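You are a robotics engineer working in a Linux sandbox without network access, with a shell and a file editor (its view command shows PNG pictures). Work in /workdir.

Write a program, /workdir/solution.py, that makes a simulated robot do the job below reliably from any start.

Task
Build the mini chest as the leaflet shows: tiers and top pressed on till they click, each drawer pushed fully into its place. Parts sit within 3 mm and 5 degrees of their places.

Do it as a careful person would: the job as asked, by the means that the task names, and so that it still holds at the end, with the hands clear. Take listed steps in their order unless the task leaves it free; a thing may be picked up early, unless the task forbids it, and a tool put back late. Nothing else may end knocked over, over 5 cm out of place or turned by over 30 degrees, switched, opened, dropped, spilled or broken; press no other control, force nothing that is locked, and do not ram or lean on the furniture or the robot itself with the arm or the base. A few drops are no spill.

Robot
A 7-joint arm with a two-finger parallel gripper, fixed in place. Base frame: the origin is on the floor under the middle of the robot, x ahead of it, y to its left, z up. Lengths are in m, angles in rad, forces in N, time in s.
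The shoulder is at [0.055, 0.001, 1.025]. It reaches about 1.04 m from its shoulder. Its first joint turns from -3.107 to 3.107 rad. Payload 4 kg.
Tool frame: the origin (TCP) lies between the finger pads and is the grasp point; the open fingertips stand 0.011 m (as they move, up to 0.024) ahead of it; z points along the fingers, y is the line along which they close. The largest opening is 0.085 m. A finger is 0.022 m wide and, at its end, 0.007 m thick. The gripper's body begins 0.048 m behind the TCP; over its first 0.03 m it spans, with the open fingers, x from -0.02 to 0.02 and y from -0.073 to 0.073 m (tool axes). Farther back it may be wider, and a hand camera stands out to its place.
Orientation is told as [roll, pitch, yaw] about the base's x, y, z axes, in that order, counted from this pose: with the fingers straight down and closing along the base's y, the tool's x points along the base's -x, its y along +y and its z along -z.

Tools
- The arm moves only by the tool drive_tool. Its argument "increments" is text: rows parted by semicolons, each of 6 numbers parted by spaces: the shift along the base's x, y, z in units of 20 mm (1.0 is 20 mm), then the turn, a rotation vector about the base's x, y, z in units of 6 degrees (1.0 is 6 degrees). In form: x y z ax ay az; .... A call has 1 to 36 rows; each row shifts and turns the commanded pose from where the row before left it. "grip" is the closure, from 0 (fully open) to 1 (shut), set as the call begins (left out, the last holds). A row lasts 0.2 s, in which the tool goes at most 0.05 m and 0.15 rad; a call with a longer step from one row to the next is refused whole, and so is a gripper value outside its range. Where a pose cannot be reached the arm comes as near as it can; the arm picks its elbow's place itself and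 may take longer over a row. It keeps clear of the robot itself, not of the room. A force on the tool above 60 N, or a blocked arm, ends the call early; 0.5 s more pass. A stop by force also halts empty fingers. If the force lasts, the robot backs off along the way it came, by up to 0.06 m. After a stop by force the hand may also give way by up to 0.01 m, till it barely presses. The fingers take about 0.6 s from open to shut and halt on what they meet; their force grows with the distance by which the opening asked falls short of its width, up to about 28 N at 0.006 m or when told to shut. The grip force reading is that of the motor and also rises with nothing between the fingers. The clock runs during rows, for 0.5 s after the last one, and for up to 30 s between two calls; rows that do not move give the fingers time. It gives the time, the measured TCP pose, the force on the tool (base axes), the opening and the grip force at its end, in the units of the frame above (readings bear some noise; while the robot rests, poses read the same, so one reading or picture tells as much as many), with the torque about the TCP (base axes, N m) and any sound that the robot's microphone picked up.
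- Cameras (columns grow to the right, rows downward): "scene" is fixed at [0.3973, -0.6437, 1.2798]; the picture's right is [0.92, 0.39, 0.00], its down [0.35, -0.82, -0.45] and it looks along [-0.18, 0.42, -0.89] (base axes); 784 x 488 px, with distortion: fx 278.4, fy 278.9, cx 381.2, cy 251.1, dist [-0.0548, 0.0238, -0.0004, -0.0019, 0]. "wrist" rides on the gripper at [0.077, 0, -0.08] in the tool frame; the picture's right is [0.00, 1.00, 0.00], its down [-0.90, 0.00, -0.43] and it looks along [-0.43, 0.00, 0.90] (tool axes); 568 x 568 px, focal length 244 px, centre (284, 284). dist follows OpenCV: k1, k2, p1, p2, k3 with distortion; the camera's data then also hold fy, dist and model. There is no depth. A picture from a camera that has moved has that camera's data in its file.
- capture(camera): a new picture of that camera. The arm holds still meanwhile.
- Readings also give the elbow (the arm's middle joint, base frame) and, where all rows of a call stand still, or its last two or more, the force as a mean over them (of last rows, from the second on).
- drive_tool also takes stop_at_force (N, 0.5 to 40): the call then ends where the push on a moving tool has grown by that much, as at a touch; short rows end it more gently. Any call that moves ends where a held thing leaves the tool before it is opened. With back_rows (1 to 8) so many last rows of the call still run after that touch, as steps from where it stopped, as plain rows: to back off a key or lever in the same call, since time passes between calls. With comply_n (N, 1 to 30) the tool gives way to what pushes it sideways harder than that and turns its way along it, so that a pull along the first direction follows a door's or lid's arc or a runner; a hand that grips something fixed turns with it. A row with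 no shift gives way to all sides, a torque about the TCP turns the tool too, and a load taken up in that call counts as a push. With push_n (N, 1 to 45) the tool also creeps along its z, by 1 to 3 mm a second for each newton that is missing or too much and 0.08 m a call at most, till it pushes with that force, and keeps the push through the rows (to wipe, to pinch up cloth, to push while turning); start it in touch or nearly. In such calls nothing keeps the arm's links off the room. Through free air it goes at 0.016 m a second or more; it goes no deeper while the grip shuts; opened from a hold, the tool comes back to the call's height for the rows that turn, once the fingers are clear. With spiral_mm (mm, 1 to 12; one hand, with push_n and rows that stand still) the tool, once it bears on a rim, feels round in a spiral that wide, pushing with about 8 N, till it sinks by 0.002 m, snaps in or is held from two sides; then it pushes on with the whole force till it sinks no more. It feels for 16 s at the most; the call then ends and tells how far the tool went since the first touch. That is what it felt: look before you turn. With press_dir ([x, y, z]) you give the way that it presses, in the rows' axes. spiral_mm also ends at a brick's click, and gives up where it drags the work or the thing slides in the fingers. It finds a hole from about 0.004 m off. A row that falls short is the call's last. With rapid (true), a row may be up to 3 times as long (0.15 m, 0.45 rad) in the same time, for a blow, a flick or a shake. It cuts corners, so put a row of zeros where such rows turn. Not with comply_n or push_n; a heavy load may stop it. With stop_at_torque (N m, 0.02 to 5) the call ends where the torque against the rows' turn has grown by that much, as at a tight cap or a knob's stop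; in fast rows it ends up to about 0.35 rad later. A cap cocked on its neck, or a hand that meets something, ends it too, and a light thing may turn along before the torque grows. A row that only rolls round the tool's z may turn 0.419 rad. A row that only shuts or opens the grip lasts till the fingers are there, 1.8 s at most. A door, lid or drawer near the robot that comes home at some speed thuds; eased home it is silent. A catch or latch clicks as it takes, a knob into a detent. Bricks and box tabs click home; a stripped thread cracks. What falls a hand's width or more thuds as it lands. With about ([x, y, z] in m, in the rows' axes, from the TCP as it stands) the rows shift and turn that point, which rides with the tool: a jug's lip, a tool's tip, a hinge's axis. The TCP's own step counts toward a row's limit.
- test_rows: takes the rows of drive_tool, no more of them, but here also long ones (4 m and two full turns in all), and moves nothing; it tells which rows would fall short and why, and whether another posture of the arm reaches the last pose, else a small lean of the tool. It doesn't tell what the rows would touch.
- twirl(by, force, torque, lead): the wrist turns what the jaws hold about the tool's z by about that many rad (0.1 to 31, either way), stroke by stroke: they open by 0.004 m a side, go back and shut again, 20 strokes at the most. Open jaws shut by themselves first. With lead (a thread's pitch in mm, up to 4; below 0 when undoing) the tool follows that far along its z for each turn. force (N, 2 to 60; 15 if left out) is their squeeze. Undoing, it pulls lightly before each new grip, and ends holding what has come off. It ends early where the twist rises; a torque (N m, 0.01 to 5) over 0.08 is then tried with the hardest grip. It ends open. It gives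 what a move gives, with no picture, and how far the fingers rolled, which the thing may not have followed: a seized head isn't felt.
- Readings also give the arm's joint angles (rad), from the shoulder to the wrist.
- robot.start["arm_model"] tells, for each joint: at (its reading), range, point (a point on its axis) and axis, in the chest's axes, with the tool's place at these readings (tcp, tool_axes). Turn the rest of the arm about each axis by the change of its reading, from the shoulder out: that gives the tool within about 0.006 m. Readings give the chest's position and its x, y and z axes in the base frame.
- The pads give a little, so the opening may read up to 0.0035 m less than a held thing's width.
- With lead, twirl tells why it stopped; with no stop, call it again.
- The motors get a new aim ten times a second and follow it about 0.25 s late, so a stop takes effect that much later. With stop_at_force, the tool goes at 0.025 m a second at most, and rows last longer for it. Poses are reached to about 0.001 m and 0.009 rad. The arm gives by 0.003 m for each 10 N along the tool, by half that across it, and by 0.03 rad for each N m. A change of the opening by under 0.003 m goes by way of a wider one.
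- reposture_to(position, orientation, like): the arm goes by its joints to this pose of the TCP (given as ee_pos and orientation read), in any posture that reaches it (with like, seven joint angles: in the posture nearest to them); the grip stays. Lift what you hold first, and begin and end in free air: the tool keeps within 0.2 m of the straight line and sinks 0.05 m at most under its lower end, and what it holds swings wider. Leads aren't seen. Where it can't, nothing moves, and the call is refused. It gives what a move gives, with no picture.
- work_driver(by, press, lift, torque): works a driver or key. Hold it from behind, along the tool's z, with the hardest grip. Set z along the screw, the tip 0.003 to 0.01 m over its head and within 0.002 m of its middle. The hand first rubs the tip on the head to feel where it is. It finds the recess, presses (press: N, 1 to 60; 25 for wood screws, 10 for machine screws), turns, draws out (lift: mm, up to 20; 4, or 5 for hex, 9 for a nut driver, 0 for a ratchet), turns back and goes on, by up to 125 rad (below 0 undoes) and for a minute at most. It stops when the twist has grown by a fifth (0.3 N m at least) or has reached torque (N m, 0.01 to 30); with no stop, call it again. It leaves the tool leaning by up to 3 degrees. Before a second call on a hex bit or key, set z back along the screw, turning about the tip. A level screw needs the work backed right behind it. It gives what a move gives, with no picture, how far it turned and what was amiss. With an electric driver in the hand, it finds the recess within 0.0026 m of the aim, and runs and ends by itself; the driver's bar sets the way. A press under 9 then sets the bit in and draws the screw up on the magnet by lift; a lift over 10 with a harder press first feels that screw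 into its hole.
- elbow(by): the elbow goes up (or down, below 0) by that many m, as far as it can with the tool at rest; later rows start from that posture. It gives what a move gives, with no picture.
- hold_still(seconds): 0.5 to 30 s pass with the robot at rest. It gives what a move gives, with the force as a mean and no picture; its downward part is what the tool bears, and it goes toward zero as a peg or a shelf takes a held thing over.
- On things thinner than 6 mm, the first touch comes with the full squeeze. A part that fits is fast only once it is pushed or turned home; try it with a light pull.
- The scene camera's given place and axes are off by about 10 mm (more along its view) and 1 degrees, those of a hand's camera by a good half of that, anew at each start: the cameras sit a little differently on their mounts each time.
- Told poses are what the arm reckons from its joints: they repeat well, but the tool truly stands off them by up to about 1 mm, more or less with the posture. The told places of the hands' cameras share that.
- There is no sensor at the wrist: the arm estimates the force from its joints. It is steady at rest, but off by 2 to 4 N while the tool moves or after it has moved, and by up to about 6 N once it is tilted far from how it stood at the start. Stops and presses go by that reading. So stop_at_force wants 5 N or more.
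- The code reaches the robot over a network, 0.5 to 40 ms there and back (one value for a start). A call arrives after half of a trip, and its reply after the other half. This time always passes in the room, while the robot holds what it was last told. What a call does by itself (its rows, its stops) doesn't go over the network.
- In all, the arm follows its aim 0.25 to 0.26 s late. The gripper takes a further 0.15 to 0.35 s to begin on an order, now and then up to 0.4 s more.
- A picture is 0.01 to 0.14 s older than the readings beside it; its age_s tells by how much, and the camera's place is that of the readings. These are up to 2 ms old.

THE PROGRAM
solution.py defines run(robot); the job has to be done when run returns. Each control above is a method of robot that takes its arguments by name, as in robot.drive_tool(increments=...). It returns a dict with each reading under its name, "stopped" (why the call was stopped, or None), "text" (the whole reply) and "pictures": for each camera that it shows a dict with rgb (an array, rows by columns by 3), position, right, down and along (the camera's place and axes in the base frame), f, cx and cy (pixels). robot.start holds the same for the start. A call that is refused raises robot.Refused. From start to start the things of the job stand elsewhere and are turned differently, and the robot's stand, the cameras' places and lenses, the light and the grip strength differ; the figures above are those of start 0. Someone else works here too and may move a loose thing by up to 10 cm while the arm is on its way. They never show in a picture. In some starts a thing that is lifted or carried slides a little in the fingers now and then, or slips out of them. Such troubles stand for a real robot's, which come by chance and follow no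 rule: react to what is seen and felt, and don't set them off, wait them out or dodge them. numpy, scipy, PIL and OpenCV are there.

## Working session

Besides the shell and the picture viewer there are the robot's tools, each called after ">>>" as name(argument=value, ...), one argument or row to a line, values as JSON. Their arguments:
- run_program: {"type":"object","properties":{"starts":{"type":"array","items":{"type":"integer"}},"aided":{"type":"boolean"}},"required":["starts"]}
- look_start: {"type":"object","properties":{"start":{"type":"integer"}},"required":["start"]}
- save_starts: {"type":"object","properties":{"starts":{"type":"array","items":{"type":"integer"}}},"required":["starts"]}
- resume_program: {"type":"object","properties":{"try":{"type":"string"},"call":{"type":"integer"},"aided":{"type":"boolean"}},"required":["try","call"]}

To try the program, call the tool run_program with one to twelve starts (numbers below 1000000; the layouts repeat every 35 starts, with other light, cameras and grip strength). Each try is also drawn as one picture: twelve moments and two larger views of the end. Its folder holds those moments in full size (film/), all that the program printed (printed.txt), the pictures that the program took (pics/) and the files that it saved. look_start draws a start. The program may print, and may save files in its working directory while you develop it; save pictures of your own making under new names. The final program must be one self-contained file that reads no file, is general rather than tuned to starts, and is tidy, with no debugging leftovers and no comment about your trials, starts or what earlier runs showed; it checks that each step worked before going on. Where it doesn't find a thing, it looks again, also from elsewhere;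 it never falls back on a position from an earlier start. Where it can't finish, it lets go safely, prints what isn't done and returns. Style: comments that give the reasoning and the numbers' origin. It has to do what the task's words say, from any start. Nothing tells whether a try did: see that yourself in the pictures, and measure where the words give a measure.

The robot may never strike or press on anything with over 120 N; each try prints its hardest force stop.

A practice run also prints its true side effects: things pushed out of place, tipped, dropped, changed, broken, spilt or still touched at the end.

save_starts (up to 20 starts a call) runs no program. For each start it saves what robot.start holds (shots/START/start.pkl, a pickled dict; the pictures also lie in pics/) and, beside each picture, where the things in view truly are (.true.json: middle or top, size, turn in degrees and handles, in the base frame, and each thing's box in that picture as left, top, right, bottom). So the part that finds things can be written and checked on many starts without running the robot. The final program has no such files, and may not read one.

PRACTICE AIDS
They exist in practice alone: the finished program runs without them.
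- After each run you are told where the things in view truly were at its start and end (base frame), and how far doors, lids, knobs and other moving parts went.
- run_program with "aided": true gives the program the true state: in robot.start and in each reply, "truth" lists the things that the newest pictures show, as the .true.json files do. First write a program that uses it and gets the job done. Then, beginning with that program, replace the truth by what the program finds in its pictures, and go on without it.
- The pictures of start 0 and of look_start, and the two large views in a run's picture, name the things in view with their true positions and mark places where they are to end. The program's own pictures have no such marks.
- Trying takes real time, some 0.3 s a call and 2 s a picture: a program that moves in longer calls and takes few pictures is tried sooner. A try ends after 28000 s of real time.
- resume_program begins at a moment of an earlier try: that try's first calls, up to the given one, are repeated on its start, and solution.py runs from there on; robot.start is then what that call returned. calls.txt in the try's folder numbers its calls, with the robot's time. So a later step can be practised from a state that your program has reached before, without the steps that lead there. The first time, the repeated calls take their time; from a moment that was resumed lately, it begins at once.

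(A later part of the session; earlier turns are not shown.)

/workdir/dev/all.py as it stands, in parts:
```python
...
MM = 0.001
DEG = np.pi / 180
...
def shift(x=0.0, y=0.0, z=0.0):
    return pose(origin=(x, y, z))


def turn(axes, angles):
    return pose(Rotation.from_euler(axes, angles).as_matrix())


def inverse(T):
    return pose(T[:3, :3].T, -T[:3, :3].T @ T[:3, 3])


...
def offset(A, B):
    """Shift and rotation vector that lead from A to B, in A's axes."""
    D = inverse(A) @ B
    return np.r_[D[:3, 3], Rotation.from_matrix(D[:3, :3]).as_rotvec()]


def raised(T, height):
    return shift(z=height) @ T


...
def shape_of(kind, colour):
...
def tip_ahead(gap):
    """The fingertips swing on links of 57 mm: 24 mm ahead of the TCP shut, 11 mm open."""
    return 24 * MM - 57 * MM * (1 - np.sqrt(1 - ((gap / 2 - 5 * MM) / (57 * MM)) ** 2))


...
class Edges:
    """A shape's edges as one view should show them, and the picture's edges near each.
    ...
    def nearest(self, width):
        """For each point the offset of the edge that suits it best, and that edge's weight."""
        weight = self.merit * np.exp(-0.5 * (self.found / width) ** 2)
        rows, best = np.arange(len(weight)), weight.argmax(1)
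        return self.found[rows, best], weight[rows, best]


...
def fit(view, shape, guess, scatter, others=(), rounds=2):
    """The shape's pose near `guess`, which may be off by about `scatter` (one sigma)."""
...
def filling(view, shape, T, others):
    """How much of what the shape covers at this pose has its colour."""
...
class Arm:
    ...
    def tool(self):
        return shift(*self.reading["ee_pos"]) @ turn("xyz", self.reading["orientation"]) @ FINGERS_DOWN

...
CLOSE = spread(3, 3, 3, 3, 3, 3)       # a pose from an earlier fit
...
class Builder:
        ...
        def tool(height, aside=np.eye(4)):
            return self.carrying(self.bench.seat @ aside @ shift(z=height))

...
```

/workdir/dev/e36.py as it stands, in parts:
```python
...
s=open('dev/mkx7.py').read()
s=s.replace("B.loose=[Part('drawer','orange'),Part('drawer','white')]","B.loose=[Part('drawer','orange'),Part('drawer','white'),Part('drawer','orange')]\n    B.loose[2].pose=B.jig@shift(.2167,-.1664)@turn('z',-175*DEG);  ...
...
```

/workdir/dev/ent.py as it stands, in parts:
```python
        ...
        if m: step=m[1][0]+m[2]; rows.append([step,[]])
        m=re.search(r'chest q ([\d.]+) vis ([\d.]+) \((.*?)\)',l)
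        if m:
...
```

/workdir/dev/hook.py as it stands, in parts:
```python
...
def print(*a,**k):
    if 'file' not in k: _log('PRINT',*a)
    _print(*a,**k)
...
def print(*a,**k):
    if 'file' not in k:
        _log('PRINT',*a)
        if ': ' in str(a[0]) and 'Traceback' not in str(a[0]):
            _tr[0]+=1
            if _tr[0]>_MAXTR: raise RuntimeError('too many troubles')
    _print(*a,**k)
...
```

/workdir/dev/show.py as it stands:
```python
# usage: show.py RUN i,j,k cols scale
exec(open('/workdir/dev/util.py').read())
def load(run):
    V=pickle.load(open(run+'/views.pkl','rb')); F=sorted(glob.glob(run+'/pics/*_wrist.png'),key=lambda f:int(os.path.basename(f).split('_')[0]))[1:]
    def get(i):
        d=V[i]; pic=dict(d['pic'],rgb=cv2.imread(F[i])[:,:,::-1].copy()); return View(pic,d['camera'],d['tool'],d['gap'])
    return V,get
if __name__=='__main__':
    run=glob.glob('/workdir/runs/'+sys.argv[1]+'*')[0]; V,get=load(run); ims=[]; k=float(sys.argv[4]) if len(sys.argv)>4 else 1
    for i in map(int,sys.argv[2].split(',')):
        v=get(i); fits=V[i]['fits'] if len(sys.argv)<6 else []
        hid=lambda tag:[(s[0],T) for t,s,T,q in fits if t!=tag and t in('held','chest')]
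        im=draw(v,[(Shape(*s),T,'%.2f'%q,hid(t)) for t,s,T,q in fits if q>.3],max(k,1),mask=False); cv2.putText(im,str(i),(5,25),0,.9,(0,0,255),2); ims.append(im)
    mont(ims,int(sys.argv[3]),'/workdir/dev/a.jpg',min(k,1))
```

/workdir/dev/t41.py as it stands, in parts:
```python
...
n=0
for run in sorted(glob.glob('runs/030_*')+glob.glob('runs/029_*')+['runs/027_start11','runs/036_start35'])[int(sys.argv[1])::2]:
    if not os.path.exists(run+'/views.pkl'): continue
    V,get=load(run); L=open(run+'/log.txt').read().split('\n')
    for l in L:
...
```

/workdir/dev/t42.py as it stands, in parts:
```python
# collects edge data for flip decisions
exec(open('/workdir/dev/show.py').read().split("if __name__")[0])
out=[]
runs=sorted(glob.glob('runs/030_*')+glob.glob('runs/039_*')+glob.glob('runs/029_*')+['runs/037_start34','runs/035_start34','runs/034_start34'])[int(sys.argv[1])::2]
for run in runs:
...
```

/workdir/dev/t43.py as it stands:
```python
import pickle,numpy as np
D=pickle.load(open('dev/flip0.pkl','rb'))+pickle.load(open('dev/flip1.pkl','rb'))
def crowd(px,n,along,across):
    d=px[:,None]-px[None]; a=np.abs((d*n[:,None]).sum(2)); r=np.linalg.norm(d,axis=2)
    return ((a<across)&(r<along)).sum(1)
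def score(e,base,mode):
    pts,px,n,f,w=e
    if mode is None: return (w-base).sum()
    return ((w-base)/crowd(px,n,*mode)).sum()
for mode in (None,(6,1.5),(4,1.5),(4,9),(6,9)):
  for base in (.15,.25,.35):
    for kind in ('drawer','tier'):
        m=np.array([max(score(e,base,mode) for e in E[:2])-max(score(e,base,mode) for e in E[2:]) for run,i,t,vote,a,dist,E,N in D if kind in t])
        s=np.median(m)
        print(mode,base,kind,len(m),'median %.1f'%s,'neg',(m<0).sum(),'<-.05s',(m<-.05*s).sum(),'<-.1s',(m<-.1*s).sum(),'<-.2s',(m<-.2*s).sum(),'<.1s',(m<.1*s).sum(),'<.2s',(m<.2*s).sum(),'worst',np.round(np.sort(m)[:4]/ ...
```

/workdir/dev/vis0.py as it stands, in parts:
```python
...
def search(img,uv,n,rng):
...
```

```bash
cd /workdir; export OMP_NUM_THREADS=1; cat > dev/t44.py <<'E'
exec(open('dev/t43.py').read().split('for mode in')[0])
for run,i,t,vote,a,dist,E,N in D:
    m=lambda base,mode:max(score(e,base,mode) for e in E[:2])-max(score(e,base,mode) for e in E[2:])
    if m(.35,None)<-.003*N or m(.25,None)<-.003*N: print(run[5:],i,t,'vote',vote,'d %.2f'%dist,'up %.1f'%a[2,2],'m35 %.1f m25 %.1f m25c %.1f'%(m(.35,None),m(.25,None),m(.25,(4,1.5))),'q',np.round([e[4].mean() for e in E],2),[len(e[4]) for e in E],N)
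E
python3 dev/t44.py
```

```text
029_start23 0 purple tier vote 4.0 d 0.50 up 1.0 m35 -12.4 m25 -14.1 m25c -3.0 q [0.51 0.53 0.56 0.44] [316, 290, 314, 314] 526
029_start23 2 pink tier vote 8.0 d 0.29 up 1.0 m35 -11.2 m25 -7.5 m25c -6.3 q [0.44 0.37 0.5  0.42] [304, 304, 267, 266] 526
029_start23 2 white drawer vote 15.0 d 0.26 up 1.0 m35 -1.2 m25 1.2 m25c -0.3 q [0.64 0.64 0.69 0.69] [174, 174, 150, 150] 280
029_start23 2 orange drawer vote 10.0 d 0.31 up 1.0 m35 -5.4 m25 -2.4 m25c -2.2 q [0.2  0.38 0.45 0.21] [117, 111, 81, 87] 280
029_start23 2 white drawer vote 9.0 d 0.21 up 1.0 m35 -11.1 m25 -10.6 m25c -2.3 q [0.5  0.49 0.57 0.57] [166, 166, 161, 161] 280
029_start30 3 pink tier vote 8.0 d 0.21 up 1.0 m35 -11.8 m25 -8.1 m25c 10.1 q [0.3  0.22 0.33 0.28] [417, 412, 380, 385] 526
029_start32 3 purple tier vote 7.0 d 0.28 up 1.0 m35 -11.9 m25 -11.6 m25c -1.1 q [0.35 0.45 0.49 0.36] [285, 278, 275, 285] 526
029_start34 0 pink tier vote 6.0 d 0.52 up 1.0 m35 1.9 m25 -4.8 m25c -2.9 q [0.53 0.36 0.49 0.42] [279, 409, 346, 304] 526
029_start34 4 pink tier vote 6.0 d 0.30 up 1.0 m35 -39.9 m25 -35.1 m25c -12.3 q [0.45 0.44 0.57 0.5 ] [419, 419, 371, 371] 526
030_start1 0 pink tier vote 8.0 d 0.45 up 1.0 m35 -15.0 m25 -18.7 m25c -6.9 q [0.46 0.54 0.56 0.47] [388, 389, 426, 426] 526
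030_start1 0 orange drawer vote 4.0 d 0.65 up 1.0 m35 -2.9 m25 0.5 m25c 0.2 q [0.53 0.51 0.6  0.6 ] [170, 174, 136, 132] 280
030_start1 2 pink tier vote 8.0 d 0.22 up 1.0 m35 -19.4 m25 -16.6 m25c -23.9 q [0.44 0.36 0.51 0.42] [336, 355, 308, 291] 526
030_start1 3 white drawer vote 9.0 d 0.23 up 1.0 m35 -4.4 m25 -2.3 m25c -1.9 q [0.55 0.53 0.61 0.6 ] [167, 169, 146, 144] 280
030_start1 4 orange drawer vote 13.0 d 0.28 up 1.0 m35 -2.2 m25 0.6 m25c 0.0 q [0.34 0.34 0.36 0.36] [220, 220, 192, 192] 280
030_start28 6 white drawer vote -3.0 d 0.46 up 1.0 m35 -3.5 m25 -4.2 m25c -0.1 q [0.84 0.85 0.85 0.84] [105, 105, 112, 112] 280
030_start4 0 purple tier vote 8.0 d 0.49 up 1.0 m35 -25.6 m25 -27.3 m25c -8.4 q [0.26 0.27 0.33 0.29] [380, 380, 397, 397] 526
030_start4 0 white drawer vote 6.0 d 0.59 up 1.0 m35 -3.1 m25 -6.2 m25c -0.5 q [0.46 0.45 0.46 0.46] [196, 196, 227, 227] 280
030_start4 1 purple tier vote 8.0 d 0.19 up 1.0 m35 2.5 m25 -3.0 m25c 17.4 q [0.32 0.46 0.43 0.37] [237, 239, 294, 293] 526
030_start4 1 white drawer vote 9.0 d 0.20 up 1.0 m35 -0.4 m25 -1.2 m25c -1.2 q [0.24 0.24 0.25 0.25] [191, 191, 199, 199] 280
030_start4 2 purple tier vote 8.0 d 0.22 up 1.0 m35 -4.9 m25 -7.5 m25c -10.8 q [0.21 0.21 0.24 0.24] [277, 276, 302, 303] 526
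030_start4 3 purple tier vote 8.0 d 0.24 up 1.0 m35 -13.0 m25 -16.6 m25c -16.6 q [0.21 0.22 0.27 0.23] [297, 298, 334, 334] 526
037_start34 5 white drawer vote 10.0 d 0.47 up 1.0 m35 0.2 m25 -2.8 m25c 0.4 q [0.77 0.77 0.72 0.71] [196, 196, 226, 226] 280
037_start34 6 orange drawer vote -3.0 d 0.13 up -1.0 m35 -2.5 m25 0.6 m25c -0.7 q [0.69 0.69 0.82 0.82] [132, 132, 101, 101] 280
037_start34 8 orange drawer vote -3.0 d 0.13 up -1.0 m35 -1.8 m25 1.3 m25c -0.3 q [0.65 0.66 0.77 0.77] [132, 132, 101, 101] 280
037_start34 12 orange drawer vote -3.0 d 0.14 up -1.0 m35 -1.5 m25 1.6 m25c -0.2 q [0.68 0.68 0.8  0.79] [132, 132, 101, 101] 280
037_start34 14 orange drawer vote -3.0 d 0.13 up -1.0 m35 -1.2 m25 1.9 m25c 0.4 q [0.67 0.68 0.79 0.79] [132, 132, 101, 101] 280
037_start34 19 orange drawer vote -3.0 d 0.14 up -1.0 m35 -3.0 m25 0.1 m25c -1.0 q [0.66 0.66 0.78 0.78] [132, 132, 101, 101] 280
037_start34 21 orange drawer vote -3.0 d 0.13 up -1.0 m35 -0.9 m25 2.2 m25c 0.2 q [0.68 0.68 0.79 0.79] [132, 131, 101, 101] 280
037_start34 26 orange drawer vote -3.0 d 0.14 up -1.0 m35 -2.4 m25 0.7 m25c -1.4 q [0.67 0.68 0.8  0.8 ] [132, 132, 101, 101] 280
039_start72 3 pink tier vote 8.0 d 0.20 up 1.0 m35 0.7 m25 -1.9 m25c 34.1 q [0.47 0.46 0.46 0.46] [348, 348, 374, 374] 526
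039_start77 1 orange drawer vote 5.0 d 0.23 up 1.0 m35 -3.6 m25 -0.5 m25c 0.1 q [0.24 0.23 0.24 0.24] [150, 150, 119, 119] 280
039_start77 2 pink tier vote 5.0 d 0.28 up 1.0 m35 -11.7 m25 -15.4 m25c -2.8 q [0.31 0.31 0.36 0.35] [264, 269, 301, 296] 526
039_start77 3 pink tier vote -5.0 d 0.31 up 1.0 m35 -11.9 m25 -20.0 m25c 7.9 q [0.72 0.71 0.64 0.65] [166, 166, 247, 247] 526
039_start77 3 white drawer vote 11.0 d 0.23 up 1.0 m35 -1.3 m25 -3.3 m25c -0.1 q [0.25 0.23 0.27 0.24] [148, 143, 168, 173] 280
039_start77 3 orange drawer vote 5.0 d 0.28 up 1.0 m35 -5.7 m25 -3.9 m25c -0.5 q [0.25 0.26 0.28 0.27] [212, 211, 193, 194] 280
039_start77 4 pink tier vote 5.0 d 0.29 up 1.0 m35 -10.4 m25 -9.6 m25c -4.2 q [0.43 0.42 0.46 0.46] [303, 303, 295, 295] 526
039_start81 0 pink tier vote 3.0 d 0.52 up 1.0 m35 -11.6 m25 -11.5 m25c -13.7 q [0.48 0.42 0.45 0.53] [314, 361, 425, 290] 526
039_start81 3 white drawer vote 6.0 d 0.20 up 1.0 m35 -9.5 m25 -9.3 m25c -2.4 q [0.31 0.31 0.35 0.35] [199, 199, 197, 197] 280
039_start83 0 purple tier vote 4.0 d 0.51 up 1.0 m35 -0.8 m25 -4.9 m25c 1.6 q [0.43 0.43 0.42 0.42] [380, 381, 421, 421] 526
039_start83 0 yellow drawer vote 5.0 d 0.43 up 1.0 m35 -7.2 m25 -7.1 m25c -1.6 q [0.53 0.52 0.56 0.57] [188, 188, 187, 187] 280
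039_start83 0 white drawer vote 5.0 d 0.71 up 1.0 m35 -2.1 m25 1.7 m25c 0.1 q [0.37 0.37 0.39 0.38] [200, 209, 171, 162] 280
039_start83 1 orange drawer vote 12.0 d 0.31 up 1.0 m35 -3.9 m25 -2.7 m25c -0.4 q [0.28 0.27 0.3  0.3 ] [127, 127, 115, 115] 280
039_start83 3 purple tier vote 4.0 d 0.28 up 1.0 m35 -10.0 m25 -14.9 m25c -2.4 q [0.42 0.4  0.43 0.4 ] [322, 319, 371, 374] 526
039_start85 0 purple tier vote 5.0 d 0.47 up 1.0 m35 -18.1 m25 -21.4 m25c -4.4 q [0.36 0.35 0.4  0.35] [392, 392, 425, 425] 526
039_start85 0 pink tier vote 7.0 d 0.45 up 1.0 m35 -28.4 m25 -30.5 m25c -7.2 q [0.35 0.36 0.43 0.39] [376, 376, 397, 397] 526
039_start85 0 white drawer vote 5.0 d 0.53 up 1.0 m35 -4.8 m25 -5.5 m25c -0.7 q [0.25 0.24 0.27 0.27] [191, 191, 198, 198] 280
039_start85 2 pink tier vote 7.0 d 0.30 up 1.0 m35 1.6 m25 -4.7 m25c -3.7 q [0.29 0.25 0.3  0.28] [156, 151, 219, 227] 526
029_start27 0 purple tier vote 7.0 d 0.52 up 1.0 m35 -14.8 m25 -11.9 m25c -4.8 q [0.23 0.27 0.3  0.19] [427, 427, 398, 398] 526
029_start27 1 purple tier vote 7.0 d 0.23 up 1.0 m35 -13.3 m25 -4.6 m25c 4.7 q [0.25 0.21 0.28 0.17] [254, 253, 167, 168] 526
029_start31 1 purple tier vote 8.0 d 0.19 up 1.0 m35 1.0 m25 -1.9 m25c -3.8 q [0.43 0.25 0.3  0.42] [278, 278, 304, 307] 526
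029_start31 2 purple tier vote 8.0 d 0.21 up 1.0 m35 -24.7 m25 -19.9 m25c -18.1 q [0.32 0.31 0.43 0.4 ] [251, 251, 203, 203] 526
029_start33 0 pink tier vote 5.0 d 0.48 up 1.0 m35 -12.9 m25 -13.0 m25c -2.0 q [0.24 0.24 0.28 0.21] [315, 315, 316, 316] 526
029_start33 2 purple tier vote 4.0 d 0.29 up 1.0 m35 -5.6 m25 0.5 m25c 1.2 q [0.25 0.24 0.25 0.25] [216, 218, 155, 153] 526
029_start9 0 pink tier vote 7.0 d 0.44 up 1.0 m35 -3.4 m25 0.7 m25c 7.0 q [0.25 0.19 0.23 0.25] [382, 396, 360, 341] 526
029_start9 0 white drawer vote 5.0 d 0.47 up 1.0 m35 -11.0 m25 -10.8 m25c -1.2 q [0.52 0.46 0.57 0.53] [222, 222, 220, 220] 280
029_start9 2 pink tier vote 7.0 d 0.30 up 1.0 m35 -11.6 m25 -8.4 m25c 1.4 q [0.15 0.14 0.17 0.13] [327, 326, 295, 297] 526
029_start9 3 pink tier vote 7.0 d 0.33 up 1.0 m35 -16.9 m25 -10.4 m25c -1.3 q [0.2  0.21 0.25 0.22] [254, 256, 191, 190] 526
029_start9 4 pink tier vote 7.0 d 0.31 up 1.0 m35 -9.2 m25 -3.7 m25c -6.4 q [0.41 0.42 0.45 0.45] [416, 415, 360, 362] 526
030_start34 0 pink tier vote 14.0 d 0.53 up 1.0 m35 -40.0 m25 -33.2 m25c -2.3 q [0.37 0.37 0.49 0.37] [418, 413, 350, 353] 526
030_start34 2 pink tier vote 14.0 d 0.29 up 1.0 m35 -5.8 m25 -1.4 m25c 9.0 q [0.17 0.16 0.17 0.15] [293, 286, 249, 257] 526
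030_start6 1 yellow drawer vote 6.0 d 0.26 up 1.0 m35 -2.0 m25 -1.4 m25c -0.1 q [0.61 0.52 0.59 0.63] [199, 199, 193, 193] 280
030_start6 2 pink tier vote 5.0 d 0.30 up 1.0 m35 1.2 m25 -2.1 m25c 15.3 q [0.44 0.41 0.42 0.41] [224, 226, 257, 256] 526
039_start70 2 white drawer vote 9.0 d 0.21 up 1.0 m35 -1.4 m25 -1.4 m25c -0.7 q [0.58 0.59 0.59 0.59] [199, 199, 199, 199] 280
039_start75 0 yellow drawer vote 7.0 d 0.45 up 1.0 m35 -1.0 m25 -1.0 m25c -0.4 q [0.72 0.72 0.72 0.72] [213, 213, 213, 213] 280
039_start75 0 white drawer vote 2.0 d 0.54 up 1.0 m35 -8.6 m25 -6.0 m25c -0.3 q [0.4  0.39 0.45 0.45] [225, 225, 199, 199] 280
039_start75 0 orange drawer vote 3.0 d 0.59 up 1.0 m35 -0.9 m25 -1.2 m25c -0.4 q [0.26 0.25 0.26 0.26] [212, 212, 215, 215] 280
039_start75 4 purple tier vote 5.0 d 0.30 up 1.0 m35 -17.3 m25 -8.7 m25c -2.1 q [0.14 0.14 0.14 0.13] [266, 266, 180, 180] 526
039_start78 0 teal tier vote 3.0 d 0.63 up 1.0 m35 -2.5 m25 -0.6 m25c -0.8 q [0.26 0.34 0.35 0.25] [153, 149, 130, 134] 526
039_start78 0 white drawer vote 15.0 d 0.51 up 1.0 m35 -6.3 m25 -7.0 m25c -0.2 q [0.38 0.39 0.41 0.41] [212, 212, 219, 219] 280
039_start78 1 white drawer vote 15.0 d 0.26 up 1.0 m35 -4.0 m25 -3.6 m25c -0.7 q [0.63 0.62 0.65 0.65] [199, 199, 195, 195] 280
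039_start78 3 yellow drawer vote 7.0 d 0.31 up 1.0 m35 -2.2 m25 -0.8 m25c -0.1 q [0.63 0.63 0.66 0.66] [196, 196, 182, 182] 280
039_start78 6 pink tier vote 4.0 d 0.44 up 1.0 m35 -0.9 m25 -6.4 m25c 8.0 q [0.89 0.89 0.83 0.82] [370, 370, 425, 425] 526
039_start84 2 white drawer vote 18.0 d 0.22 up 1.0 m35 1.5 m25 -1.0 m25c 0.2 q [0.6  0.59 0.55 0.55] [147, 148, 172, 171] 280
039_start84 18 yellow drawer vote -6.0 d 0.35 up 1.0 m35 -8.1 m25 -7.1 m25c -0.4 q [0.68 0.68 0.73 0.73] [215, 215, 205, 205] 280
039_start84 20 white drawer vote -12.0 d 0.39 up 1.0 m35 -1.3 m25 -0.3 m25c 0.0 q [0.73 0.73 0.77 0.77] [135, 135, 125, 125] 280
039_start84 20 white drawer vote 18.0 d 0.41 up 1.0 m35 1.7 m25 -2.0 m25c 0.0 q [0.85 0.84 0.75 0.75] [165, 165, 202, 202] 280
```

```bash
cd /workdir; export OMP_NUM_THREADS=1; sed -i "s/^def crowd/D=[d for d in D if d[1]>4 or d[0][5:8] in ('034','035','037')]\ndef crowd/" dev/t43.py; python3 dev/t43.py | grep -v "(6, 9)"; python3 dev/t44.py
```

```text
None 0.15 drawer 943 median 13.3 neg 20 <-.05s 12 <-.1s 11 <-.2s 7 <.1s 45 <.2s 78 worst [-0.46 -0.44 -0.43 -0.37]
None 0.15 tier 263 median 78.0 neg 1 <-.05s 1 <-.1s 1 <-.2s 0 <.1s 9 <.2s 20 worst [-0.15  0.05  0.05  0.06]
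None 0.25 drawer 943 median 11.8 neg 7 <-.05s 4 <-.1s 4 <-.2s 3 <.1s 15 <.2s 29 worst [-0.6  -0.35 -0.24 -0.17]
None 0.25 tier 263 median 75.7 neg 1 <-.05s 1 <-.1s 0 <-.2s 0 <.1s 3 <.2s 12 worst [-0.08  0.08  0.09  0.12]
None 0.35 drawer 943 median 10.6 neg 11 <-.05s 10 <-.1s 9 <-.2s 5 <.1s 17 <.2s 23 worst [-0.76 -0.33 -0.28 -0.24]
None 0.35 tier 263 median 75.0 neg 1 <-.05s 0 <-.1s 0 <-.2s 0 <.1s 1 <.2s 8 worst [-0.01  0.12  0.12  0.16]
(6, 1.5) 0.15 drawer 943 median 2.3 neg 13 <-.05s 6 <-.1s 4 <-.2s 2 <.1s 37 <.2s 61 worst [-0.27 -0.23 -0.18 -0.16]
(6, 1.5) 0.15 tier 263 median 20.0 neg 0 <-.05s 0 <-.1s 0 <-.2s 0 <.1s 1 <.2s 2 worst [0.09 0.15 0.22 0.23]
(6, 1.5) 0.25 drawer 943 median 2.2 neg 11 <-.05s 8 <-.1s 6 <-.2s 4 <.1s 16 <.2s 33 worst [-0.28 -0.26 -0.26 -0.23]
(6, 1.5) 0.25 tier 263 median 19.7 neg 0 <-.05s 0 <-.1s 0 <-.2s 0 <.1s 1 <.2s 2 worst [0.09 0.16 0.24 0.26]
(6, 1.5) 0.35 drawer 943 median 2.0 neg 13 <-.05s 12 <-.1s 10 <-.2s 9 <.1s 16 <.2s 26 worst [-0.69 -0.65 -0.56 -0.41]
(6, 1.5) 0.35 tier 263 median 20.3 neg 0 <-.05s 0 <-.1s 0 <-.2s 0 <.1s 1 <.2s 2 worst [0.08 0.16 0.24 0.26]
(4, 1.5) 0.15 drawer 943 median 3.2 neg 11 <-.05s 10 <-.1s 7 <-.2s 1 <.1s 31 <.2s 59 worst [-0.25 -0.18 -0.15 -0.14]
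(4, 1.5) 0.15 tier 263 median 35.3 neg 0 <-.05s 0 <-.1s 0 <-.2s 0 <.1s 1 <.2s 3 worst [0.07 0.13 0.14 0.2 ]
(4, 1.5) 0.25 drawer 943 median 3.1 neg 10 <-.05s 7 <-.1s 6 <-.2s 3 <.1s 23 <.2s 36 worst [-0.46 -0.34 -0.21 -0.17]
(4, 1.5) 0.25 tier 263 median 37.6 neg 0 <-.05s 0 <-.1s 0 <-.2s 0 <.1s 1 <.2s 4 worst [0.07 0.12 0.17 0.2 ]
(4, 1.5) 0.35 drawer 943 median 2.9 neg 11 <-.05s 9 <-.1s 9 <-.2s 8 <.1s 16 <.2s 29 worst [-1.22 -1.02 -1.01 -0.86]
(4, 1.5) 0.35 tier 263 median 36.0 neg 0 <-.05s 0 <-.1s 0 <-.2s 0 <.1s 1 <.2s 2 worst [0.07 0.13 0.21 0.22]
(4, 9) 0.15 drawer 943 median 2.7 neg 16 <-.05s 7 <-.1s 5 <-.2s 0 <.1s 31 <.2s 67 worst [-0.2  -0.19 -0.18 -0.15]
(4, 9) 0.15 tier 263 median 30.4 neg 1 <-.05s 0 <-.1s 0 <-.2s 0 <.1s 1 <.2s 8 worst [-0.04  0.11  0.12  0.17]
(4, 9) 0.25 drawer 943 median 2.5 neg 10 <-.05s 7 <-.1s 6 <-.2s 3 <.1s 22 <.2s 42 worst [-0.49 -0.37 -0.2  -0.19]
(4, 9) 0.25 tier 263 median 31.3 neg 1 <-.05s 0 <-.1s 0 <-.2s 0 <.1s 1 <.2s 10 worst [-0.02  0.13  0.14  0.17]
(4, 9) 0.35 drawer 943 median 2.4 neg 12 <-.05s 11 <-.1s 10 <-.2s 7 <.1s 19 <.2s 36 worst [-1.32 -1.14 -1.1  -1.05]
(4, 9) 0.35 tier 263 median 33.5 neg 1 <-.05s 0 <-.1s 0 <-.2s 0 <.1s 1 <.2s 15 worst [-0.01  0.15  0.15  0.16]
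030_start28 6 white drawer vote -3.0 d 0.46 up 1.0 m35 -3.5 m25 -4.2 m25c -0.1 q [0.84 0.85 0.85 0.84] [105, 105, 112, 112] 280
037_start34 5 white drawer vote 10.0 d 0.47 up 1.0 m35 0.2 m25 -2.8 m25c 0.4 q [0.77 0.77 0.72 0.71] [196, 196, 226, 226] 280
037_start34 6 orange drawer vote -3.0 d 0.13 up -1.0 m35 -2.5 m25 0.6 m25c -0.7 q [0.69 0.69 0.82 0.82] [132, 132, 101, 101] 280
037_start34 8 orange drawer vote -3.0 d 0.13 up -1.0 m35 -1.8 m25 1.3 m25c -0.3 q [0.65 0.66 0.77 0.77] [132, 132, 101, 101] 280
037_start34 12 orange drawer vote -3.0 d 0.14 up -1.0 m35 -1.5 m25 1.6 m25c -0.2 q [0.68 0.68 0.8  0.79] [132, 132, 101, 101] 280
037_start34 14 orange drawer vote -3.0 d 0.13 up -1.0 m35 -1.2 m25 1.9 m25c 0.4 q [0.67 0.68 0.79 0.79] [132, 132, 101, 101] 280
037_start34 19 orange drawer vote -3.0 d 0.14 up -1.0 m35 -3.0 m25 0.1 m25c -1.0 q [0.66 0.66 0.78 0.78] [132, 132, 101, 101] 280
037_start34 21 orange drawer vote -3.0 d 0.13 up -1.0 m35 -0.9 m25 2.2 m25c 0.2 q [0.68 0.68 0.79 0.79] [132, 131, 101, 101] 280
037_start34 26 orange drawer vote -3.0 d 0.14 up -1.0 m35 -2.4 m25 0.7 m25c -1.4 q [0.67 0.68 0.8  0.8 ] [132, 132, 101, 101] 280
039_start78 6 pink tier vote 4.0 d 0.44 up 1.0 m35 -0.9 m25 -6.4 m25c 8.0 q [0.89 0.89 0.83 0.82] [370, 370, 425, 425] 526
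039_start84 18 yellow drawer vote -6.0 d 0.35 up 1.0 m35 -8.1 m25 -7.1 m25c -0.4 q [0.68 0.68 0.73 0.73] [215, 215, 205, 205] 280
039_start84 20 white drawer vote -12.0 d 0.39 up 1.0 m35 -1.3 m25 -0.3 m25c 0.0 q [0.73 0.73 0.77 0.77] [135, 135, 125, 125] 280
039_start84 20 white drawer vote 18.0 d 0.41 up 1.0 m35 1.7 m25 -2.0 m25c 0.0 q [0.85 0.84 0.75 0.75] [165, 165, 202, 202] 280
```

```bash
cd /workdir; export OMP_NUM_THREADS=1; cat > dev/t45.py <<'E'
exec(open('dev/t43.py').read().split('for mode in')[0])
for mode,base in ((None,.35),(None,.25),((4,1.5),.15),((4,1.5),.2),((4,1.5),.25),((3,1.5),.2),((5,1.),.2)):
  for lo,hi in ((0,.22),(.22,.33),(.33,9)):
    m=np.array([max(score(e,base,mode) for e in E[:2])-max(score(e,base,mode) for e in E[2:]) for run,i,t,vote,a,dist,E,N in D if 'drawer' in t and lo<dist<hi])
    print(mode,base,lo,len(m),'worst',np.round(np.sort(m)[:5],1),'pct 3,5,10,25,50',np.round(np.percentile(m,[3,5,10,25,50]),1))
E
python3 dev/t45.py
```

```text
None 0.35 0 312 worst [-3.  -2.5 -2.4 -1.8 -1.5] pct 3,5,10,25,50 [1.3 3.4 5.5 7.7 9.5]
None 0.35 0.22 262 worst [-0.3  0.6  0.8  1.   1. ] pct 3,5,10,25,50 [ 3.2  4.6  5.6  8.2 11.1]
None 0.35 0.33 369 worst [-8.1 -3.5 -1.3  0.2  1.7] pct 3,5,10,25,50 [ 4.1  4.6  6.1  8.4 12. ]
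None 0.25 0 312 worst [0.1 0.6 0.7 1.3 1.5] pct 3,5,10,25,50 [ 2.8  3.7  6.   8.6 11.3]
None 0.25 0.22 262 worst [-0.   0.5  0.5  1.5  1.7] pct 3,5,10,25,50 [ 2.9  3.9  5.4  7.6 11.7]
None 0.25 0.33 369 worst [-7.1 -4.2 -2.8 -2.  -0.3] pct 3,5,10,25,50 [ 1.9  2.8  4.3  8.5 12.6]
(4, 1.5) 0.15 0 312 worst [-0.   0.3  0.3  0.5  0.7] pct 3,5,10,25,50 [1.  1.5 2.4 3.3 4. ]
(4, 1.5) 0.15 0.22 262 worst [-0.8 -0.6 -0.5 -0.3  0. ] pct 3,5,10,25,50 [0.2 0.6 1.4 2.4 3.6]
(4, 1.5) 0.15 0.33 369 worst [-0.5 -0.5 -0.4 -0.3 -0.3] pct 3,5,10,25,50 [0.2 0.3 0.6 1.5 2.2]
(4, 1.5) 0.2 0 312 worst [-0.3 -0.1  0.2  0.3  0.5] pct 3,5,10,25,50 [1.  1.4 2.3 3.1 3.9]
(4, 1.5) 0.2 0.22 262 worst [-0.5 -0.5 -0.2 -0.   0.3] pct 3,5,10,25,50 [0.4 0.7 1.4 2.4 3.5]
(4, 1.5) 0.2 0.33 369 worst [-0.3 -0.3 -0.2 -0.2 -0.1] pct 3,5,10,25,50 [0.3 0.5 0.7 1.5 2.2]
(4, 1.5) 0.25 0 312 worst [-1.4 -1.  -0.7 -0.3 -0.2] pct 3,5,10,25,50 [0.8 1.6 2.3 3.  3.7]
(4, 1.5) 0.25 0.22 262 worst [-0.5 -0.1  0.1  0.2  0.3] pct 3,5,10,25,50 [0.7 1.  1.5 2.4 3.5]
(4, 1.5) 0.25 0.33 369 worst [-0.4 -0.1 -0.1  0.   0. ] pct 3,5,10,25,50 [0.3 0.6 0.8 1.6 2.2]
(3, 1.5) 0.2 0 312 worst [0.3 0.4 0.5 1.6 1.6] pct 3,5,10,25,50 [2.  2.5 3.1 3.8 4.6]
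(3, 1.5) 0.2 0.22 262 worst [-1.2 -0.2  0.   0.1  0.1] pct 3,5,10,25,50 [0.5 1.2 2.  3.2 4.4]
(3, 1.5) 0.2 0.33 369 worst [-0.7 -0.5 -0.4 -0.3 -0.1] pct 3,5,10,25,50 [0.3 0.4 0.9 2.  3. ]
(5, 1.0) 0.2 0 312 worst [-0.2 -0.2  0.1  0.1  0.2] pct 3,5,10,25,50 [0.7 1.3 2.2 3.1 3.9]
(5, 1.0) 0.2 0.22 262 worst [-0.4 -0.2  0.2  0.2  0.3] pct 3,5,10,25,50 [0.5 0.8 1.3 2.2 3.2]
(5, 1.0) 0.2 0.33 369 worst [-0.5 -0.4 -0.2 -0.2 -0. ] pct 3,5,10,25,50 [0.1 0.3 0.6 1.5 2.3]
```

```bash
cd /workdir; export OMP_NUM_THREADS=1; cat > dev/t46.py <<'E'
# collects candidate fits for held parts
exec(open('/workdir/dev/show.py').read().split("if __name__")[0])
import re
out=[]
for run in sorted(glob.glob('runs/039_*')+glob.glob('runs/030_*')+glob.glob('runs/029_*')+['runs/027_start11','runs/036_start35','runs/038_start35'])[int(sys.argv[1])::2]:
    if not os.path.exists(run+'/views.pkl'): continue
    V,get=load(run); L=open(run+'/log.txt').read().split('\n'); G=None; n=0
    for l in L:
        w=l.split()
        if 'TAKE' in l: col,kind=w[2],w[3]; wd=int(l.split('grip w')[1].split()[0]); G=None; n=0; fin='True' in l
        if len(w)==3 and w[1]=='view': vi=int(w[2])
        if 'held q' in l and 'wd' in globals():
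            n+=1
            if n>2: continue
            v=get(vi); rec=[T for t,s,T,q in V[vi]['fits'] if t=='held'][-1]
            x=np.array(re.search(r'\((.*?)\)',l).group(1).replace('|','').split(),float)
            D=shift(*x[:3]*MM)@turn('xyz',x[3:]*DEG)
            if G is None: G=D@inverse(inverse(v.tool)@rec)
            shape=shape_of(kind,col); expected=v.tool@inverse(G); pinch=v.tool@shift(z=tip_ahead(wd*MM)-6*MM)
            across=np.abs(G[:3,1]); play=np.r_[(9-7.5*across)*MM,(1.5+8.5*across)*DEG]
            F=[fit(v,shape,expected,CLOSE)]+[fit(v,shape,raised(pinch@turn("y",s)@inverse(pinch)@expected,-8*MM),play) for s in np.arange(-100,101,20)*DEG]
            C=[]
            for f in F:
                e=Edges(v,shape,f.pose,(),3); ff,ww=e.nearest(1.); C.append((offset(expected,f.pose)/np.r_[[MM]*3,[DEG]*3],f.quality,(e.points,e.pixels,e.normals,ff,ww),filling(v,shape,f.pose,())))
            out.append((run,vi,col,kind,wd,fin,offset(expected,rec)/np.r_[[MM]*3,[DEG]*3],C))
pickle.dump(out,open('dev/held%s.pkl'%sys.argv[1],'wb')); print(len(out))
E
time (python3 dev/t46.py 0 & python3 dev/t46.py 1; wait)
```

```text
226
232
real	2m56.041s
user	5m46.521s
sys	0m0.980s
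```

```bash
cd /workdir; export OMP_NUM_THREADS=1; cat > dev/t47.py <<'E'
exec(open('dev/t43.py').read().split('for mode in')[0])
np.set_printoptions(suppress=True,linewidth=200)
H=pickle.load(open('dev/held0.pkl','rb'))+pickle.load(open('dev/held1.pkl','rb'))
big=lambda o:np.linalg.norm(o[:3])>9 or np.linalg.norm(o[3:])>6
R=[]
for run,vi,col,kind,wd,fin,was,C in H:
    s=np.array([score(c[2],.2,(4,1.5)) if len(c[2][0]) else 0 for c in C]); q=np.array([c[1] for c in C])
    far=[k for k in range(len(C)) if big(C[k][0]-C[0][0])]
    k=max(far,key=lambda k:s[k]) if far else 0
    R.append((s[k]/max(s[0],1e-3),run[5:],vi,col,kind,wd,'s0 %.0f q0 %.2f f0 %.2f'%(s[0],q[0],C[0][3]),np.round(C[0][0]),'| s %.0f q %.2f f %.2f'%(s[k],q[k],C[k][3]),np.round(C[k][0]),'was',big(was)))
for r in sorted(R,key=lambda r:-r[0])[:60]: print('%.2f'%r[0],*r[1:])
E
python3 dev/t47.py
```

```text
103285.88 039_start78 11 purple tier 5 s0 -6 q0 0.17 f0 0.78 [ 0.  7.  3. -3.  1.  1.] | s 103 q 0.66 f 1.00 [ -0.  11. -29. -20.   0.   0.] was True
54433.32 039_start75 22 yellow drawer 54 s0 -1 q0 0.16 f0 0.68 [-4. -1.  1.  2. -1.  2.] | s 54 q 0.77 f 0.99 [ -0.  -2. -17.  -3.   0.   0.] was True
45469.47 030_start10 37 white drawer 54 s0 -3 q0 0.14 f0 0.68 [-1.  1.  3.  2.  1.  1.] | s 45 q 0.78 f 0.99 [  0.   2. -15.  -4.  -0.   0.] was True
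33090.76 030_start34 48 orange drawer 54 s0 -9 q0 0.12 f0 0.55 [-2.  0.  5.  3. -0. -1.] | s 33 q 0.68 f 0.95 [  0. -43. -13. -79.  -0.   0.] was True
42.91 039_start75 35 orange drawer 54 s0 1 q0 0.22 f0 0.47 [ 0.  1.  2.  5.  0. -0.] | s 38 q 0.84 f 1.00 [  0. -10. -19. -32.   0.   0.] was True
17.67 039_start75 34 orange drawer 54 s0 2 q0 0.24 f0 0.47 [-2.  2.  1.  6.  0. -0.] | s 38 q 0.83 f 1.00 [  0. -10. -19. -32.   0.  -0.] was True
16.33 039_start75 21 yellow drawer 54 s0 3 q0 0.18 f0 0.68 [-1. -0.  1.  2.  0.  2.] | s 54 q 0.76 f 0.99 [ -0.  -2. -17.  -3.   0.   0.] was True
12.49 036_start35 85 yellow drawer 54 s0 6 q0 0.24 f0 1.00 [ 1. -2.  7.  3.  0. -0.] | s 69 q 0.70 f 0.99 [-1.  3. 16. 26.  1.  0.] was True
11.68 027_start11 27 orange drawer 54 s0 5 q0 0.27 f0 0.55 [ 0.  0. -4. -1. -1.  0.] | s 55 q 0.86 f 0.99 [  0. -11. -24. -27.  -1.   0.] was False
9.55 030_start4 36 orange drawer 54 s0 5 q0 0.28 f0 0.58 [ 0. -1. -6. -1.  0.  0.] | s 45 q 0.71 f 0.99 [ -0. -13. -27. -28.  -0.   0.] was True
9.39 039_start78 10 purple tier 5 s0 11 q0 0.25 f0 0.80 [-4.  7.  2. -2.  1.  0.] | s 104 q 0.67 f 1.00 [ -0.  11. -29. -20.   0.   0.] was True
8.82 039_start75 39 orange drawer 54 s0 5 q0 0.26 f0 0.44 [-2.  5.  3.  2.  1.  2.] | s 41 q 0.69 f 1.00 [  0. -10. -21. -29.   0.  -1.] was True
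8.81 039_start75 38 orange drawer 54 s0 5 q0 0.24 f0 0.49 [-2.  4.  0. -1.  2.  1.] | s 40 q 0.68 f 1.00 [  0. -10. -21. -29.   0.  -1.] was True
7.51 036_start35 86 yellow drawer 54 s0 8 q0 0.26 f0 0.95 [-3.  1.  4.  2.  1.  1.] | s 63 q 0.67 f 0.97 [-0.  3. 16. 27. -0.  0.] was True
6.72 029_start28 39 white drawer 54 s0 6 q0 0.29 f0 0.55 [ 2.  5. -0. -2. -1. -2.] | s 42 q 0.87 f 1.00 [ -0.  -8. -17. -26.   1.   0.] was True
5.50 036_start35 61 yellow drawer 54 s0 3 q0 0.21 f0 0.87 [-4.  0.  3. -3.  1.  3.] | s 18 q 0.32 f 0.99 [-2. 20. 20. 39.  3. -0.] was True
4.59 039_start85 11 purple tier 5 s0 23 q0 0.30 f0 0.77 [ 1.  2.  1. -9. -0. -0.] | s 107 q 0.67 f 1.00 [ -0.   7. -29. -20.   0.   0.] was True
4.40 039_start85 10 purple tier 5 s0 24 q0 0.30 f0 0.78 [-3.  2.  2. -8.  0.  0.] | s 108 q 0.67 f 1.00 [ -0.   7. -29. -20.   0.   0.] was True
4.19 036_start35 62 yellow drawer 54 s0 10 q0 0.25 f0 0.96 [-1. -0.  8.  1.  1.  1.] | s 42 q 0.55 f 0.99 [-1. -2. 29. 22.  0.  1.] was True
0.66 030_start3 11 teal tier 5 s0 87 q0 0.88 f0 1.00 [-0. -0. -1. -0.  0.  0.] | s 57 q 0.44 f 0.99 [ -0.   6.  -6. -90.  -0.   0.] was False
0.63 039_start72 14 teal tier 5 s0 82 q0 0.85 f0 0.99 [-0.  0. -1.  0.  0.  0.] | s 52 q 0.51 f 0.99 [ -0.   5.  -6. -90.  -0.   0.] was False
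0.62 039_start84 11 teal tier 5 s0 103 q0 0.83 f0 1.00 [-0.  0.  0.  1. -0.  0.] | s 64 q 0.56 f 0.97 [ -0.   5.  -4. -90.  -0.  -0.] was True
0.62 039_start84 10 teal tier 5 s0 103 q0 0.83 f0 1.00 [-0.  0.  0.  0. -0.  0.] | s 64 q 0.68 f 0.97 [ -0.   5.  -4. -91.  -0.  -0.] was True
0.61 036_start35 92 yellow drawer 14 s0 60 q0 0.70 f0 0.96 [ 0.  0. -1. -0.  0. -0.] | s 37 q 0.58 f 0.95 [-21.   1.  -1.   0.  81.   1.] was False
0.56 029_start30 11 purple tier 5 s0 101 q0 0.61 f0 1.00 [ 0. -1. -2. -0.  0. -0.] | s 57 q 0.38 f 0.94 [ 0. -6. -8. 89. -0.  0.] was False
0.56 029_start23 12 teal tier 5 s0 115 q0 0.86 f0 0.99 [-0.  0.  0.  1.  0.  0.] | s 65 q 0.59 f 0.98 [ -0.   5.  -5. -90.  -0.   0.] was False
0.56 039_start70 14 teal tier 5 s0 91 q0 0.87 f0 1.00 [ 0. -0. -0. -0. -0.  0.] | s 50 q 0.56 f 0.99 [-0.  4. -1.  7.  0.  0.] was False
0.54 039_start70 13 teal tier 5 s0 93 q0 0.90 f0 1.00 [ 0. -0. -0. -0. -0.  0.] | s 50 q 0.57 f 0.99 [ 0.  4.  0.  7. -0.  0.] was False
0.54 030_start10 31 yellow drawer 54 s0 44 q0 0.77 f0 0.99 [ 0.  0.  1.  0.  0. -0.] | s 24 q 0.52 f 1.00 [-1.  9. -1.  1.  0.  1.] was True
0.53 039_start72 13 teal tier 5 s0 88 q0 0.89 f0 0.99 [-0.  0. -0. -0.  0.  0.] | s 46 q 0.42 f 0.99 [  0.   6.  -7. -83.  -0.   0.] was False
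0.52 030_start31 14 teal tier 5 s0 85 q0 0.87 f0 1.00 [-0.  0. -0. -0.  0. -0.] | s 45 q 0.39 f 0.99 [ -0.   5.  -5. -89.   0.  -0.] was False
0.51 039_start85 39 yellow drawer 3 s0 71 q0 0.86 f0 0.97 [-0.  1.  2.  4.  0. -0.] | s 36 q 0.74 f 1.00 [ 26.  -3.  -1.  -1. -89.   1.] was False
0.51 039_start83 40 yellow drawer 3 s0 63 q0 0.78 f0 0.99 [-0.  2.  3.  4. -0.  0.] | s 32 q 0.69 f 0.96 [-4. -1.  9. -2. 91. -1.] was False
0.49 030_start3 10 teal tier 5 s0 91 q0 0.91 f0 1.00 [-0. -0. -1. -0.  0.  0.] | s 45 q 0.34 f 0.97 [  -0.   -9.    5. -115.   -0.   -0.] was False
0.49 039_start70 37 yellow drawer 3 s0 72 q0 0.84 f0 0.99 [1. 2. 3. 3. 0. 0.] | s 35 q 0.70 f 0.99 [ 27.  -1.   3.  -1. -88.   2.] was False
0.49 039_start75 49 yellow drawer 3 s0 64 q0 0.81 f0 0.98 [-1. -0.  1. -0. -0. -0.] | s 31 q 0.66 f 0.94 [-25.  -0.   8.  -0.  81.  -1.] was True
0.49 036_start35 42 yellow drawer 54 s0 32 q0 0.48 f0 0.90 [-0.  1. -2. -1.  0. -0.] | s 15 q 0.65 f 1.00 [ -1.  -7. -29. -40.   0.  -1.] was True
0.49 038_start35 52 yellow drawer 3 s0 56 q0 0.72 f0 0.99 [ 0.  2.  4.  4. -0.  0.] | s 27 q 0.55 f 0.77 [-4. -1. 21. -0. 88.  0.] was True
0.48 030_start3 8 purple tier 5 s0 105 q0 0.85 f0 1.00 [-0. -0. -0. -0.  0.  0.] | s 51 q 0.38 f 0.95 [ -0.   3.  -4. -92.   0.   0.] was False
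0.48 039_start75 48 yellow drawer 3 s0 63 q0 0.81 f0 0.97 [-0. -0.  0. -0. -0. -0.] | s 30 q 0.66 f 0.94 [-26.  -0.   9.  -0.  81.  -1.] was True
0.48 038_start35 22 white top 5 s0 116 q0 0.87 f0 1.00 [-0.  0. -0. -0. -0.  0.] | s 56 q 0.67 f 0.99 [ 0.  2. -8. 10.  0.  0.] was False
0.48 039_start75 64 orange drawer 54 s0 60 q0 0.87 f0 1.00 [ 0. -0.  0.  0.  0. -0.] | s 29 q 0.38 f 0.82 [ 1.  1. 13. 15.  0. -1.] was False
0.48 039_start77 11 teal tier 5 s0 119 q0 0.90 f0 1.00 [ 0.  0.  1. -0.  0.  0.] | s 57 q 0.44 f 0.98 [ -0.   2.  -3. -94.   0.   1.] was False
0.47 038_start35 51 yellow drawer 3 s0 56 q0 0.72 f0 0.99 [ 0.  2.  4.  4. -0.  0.] | s 27 q 0.54 f 0.83 [-4. -0. 17. -0. 88.  0.] was True
0.47 027_start11 19 yellow drawer 54 s0 49 q0 0.78 f0 0.99 [ 0. -0.  1. -0.  0. -0.] | s 23 q 0.43 f 0.96 [ 0. 11. -1.  4.  1.  1.] was False
0.47 030_start4 11 purple tier 5 s0 92 q0 0.61 f0 1.00 [ 0.  0.  0.  0. -0. -0.] | s 43 q 0.47 f 0.99 [ 0.  1. -1. 12. -0. -0.] was False
0.47 039_start77 42 orange drawer 3 s0 65 q0 0.80 f0 0.98 [ 0. -1.  0.  3.  1. -1.] | s 30 q 0.55 f 0.89 [ 26.  -0.  10.  -1. -82.   2.] was False
0.46 030_start31 13 teal tier 5 s0 89 q0 0.90 f0 1.00 [-0. -0. -0. -0.  0.  0.] | s 41 q 0.44 f 0.96 [-0.  8. -2. 17. -0. -0.] was False
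0.46 039_start77 10 teal tier 5 s0 116 q0 0.89 f0 1.00 [ 0.  0.  1.  0. -0.  0.] | s 54 q 0.43 f 0.98 [  0.   2.  -3. -94.   0.   1.] was False
0.46 030_start4 47 white drawer 54 s0 40 q0 0.67 f0 1.00 [ 0. -0.  0. -0.  0. -0.] | s 18 q 0.40 f 1.00 [  0.  11. -24. -11.  -0.  -0.] was True
0.45 039_start81 25 yellow drawer 3 s0 67 q0 0.82 f0 0.99 [ 0.  0.  0. -0. -0. -0.] | s 30 q 0.62 f 0.89 [-26.   0.  12.  -0.  82.  -1.] was True
0.45 039_start81 24 yellow drawer 3 s0 66 q0 0.81 f0 0.99 [ 0.  0.  0. -0. -0. -0.] | s 30 q 0.55 f 0.99 [  6.   0.   6.  -1. -97.   0.] was True
0.45 039_start70 17 pink tier 5 s0 122 q0 0.92 f0 1.00 [ 0.  0.  0.  0. -0.  0.] | s 55 q 0.41 f 0.99 [  0.  -4.  -4. -92.  -0.   0.] was False
0.45 039_start84 36 pink tier 5 s0 104 q0 0.67 f0 0.99 [ 0.  0. -0.  0. -0.  0.] | s 47 q 0.37 f 0.99 [ 0.  7. -5. 92.  0.  0.] was False
0.45 039_start83 46 white drawer 54 s0 54 q0 0.71 f0 1.00 [ 0. -1.  0. -0.  0.  0.] | s 24 q 0.44 f 1.00 [ -1.  12. -27. -14.   2.   3.] was False
0.44 039_start84 35 pink tier 5 s0 106 q0 0.65 f0 0.99 [ 0.  0. -0. -0. -0.  0.] | s 47 q 0.37 f 0.99 [ 0.  7. -5. 92.  0.  0.] was False
0.44 030_start31 28 white drawer 54 s0 47 q0 0.76 f0 1.00 [ 0. -0.  0. -0.  0.  0.] | s 21 q 0.40 f 1.00 [ 2.  9. -2.  2. -1.  1.] was True
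0.44 030_start28 31 white drawer 54 s0 51 q0 0.81 f0 0.99 [ 0.  1.  1.  0. -0. -0.] | s 23 q 0.43 f 0.97 [ 1. 12. -0.  4.  0.  1.] was True
0.44 039_start77 26 white drawer 54 s0 43 q0 0.77 f0 0.97 [-0. -1.  0. -0. -0.  0.] | s 19 q 0.40 f 0.93 [ 1.  9.  0.  4. -0.  0.] was False
0.43 039_start72 27 white drawer 54 s0 44 q0 0.75 f0 1.00 [-0. -0.  0. -0.  0.  0.] | s 19 q 0.36 f 0.90 [-1. 11.  2.  7. -0.  0.] was False
```

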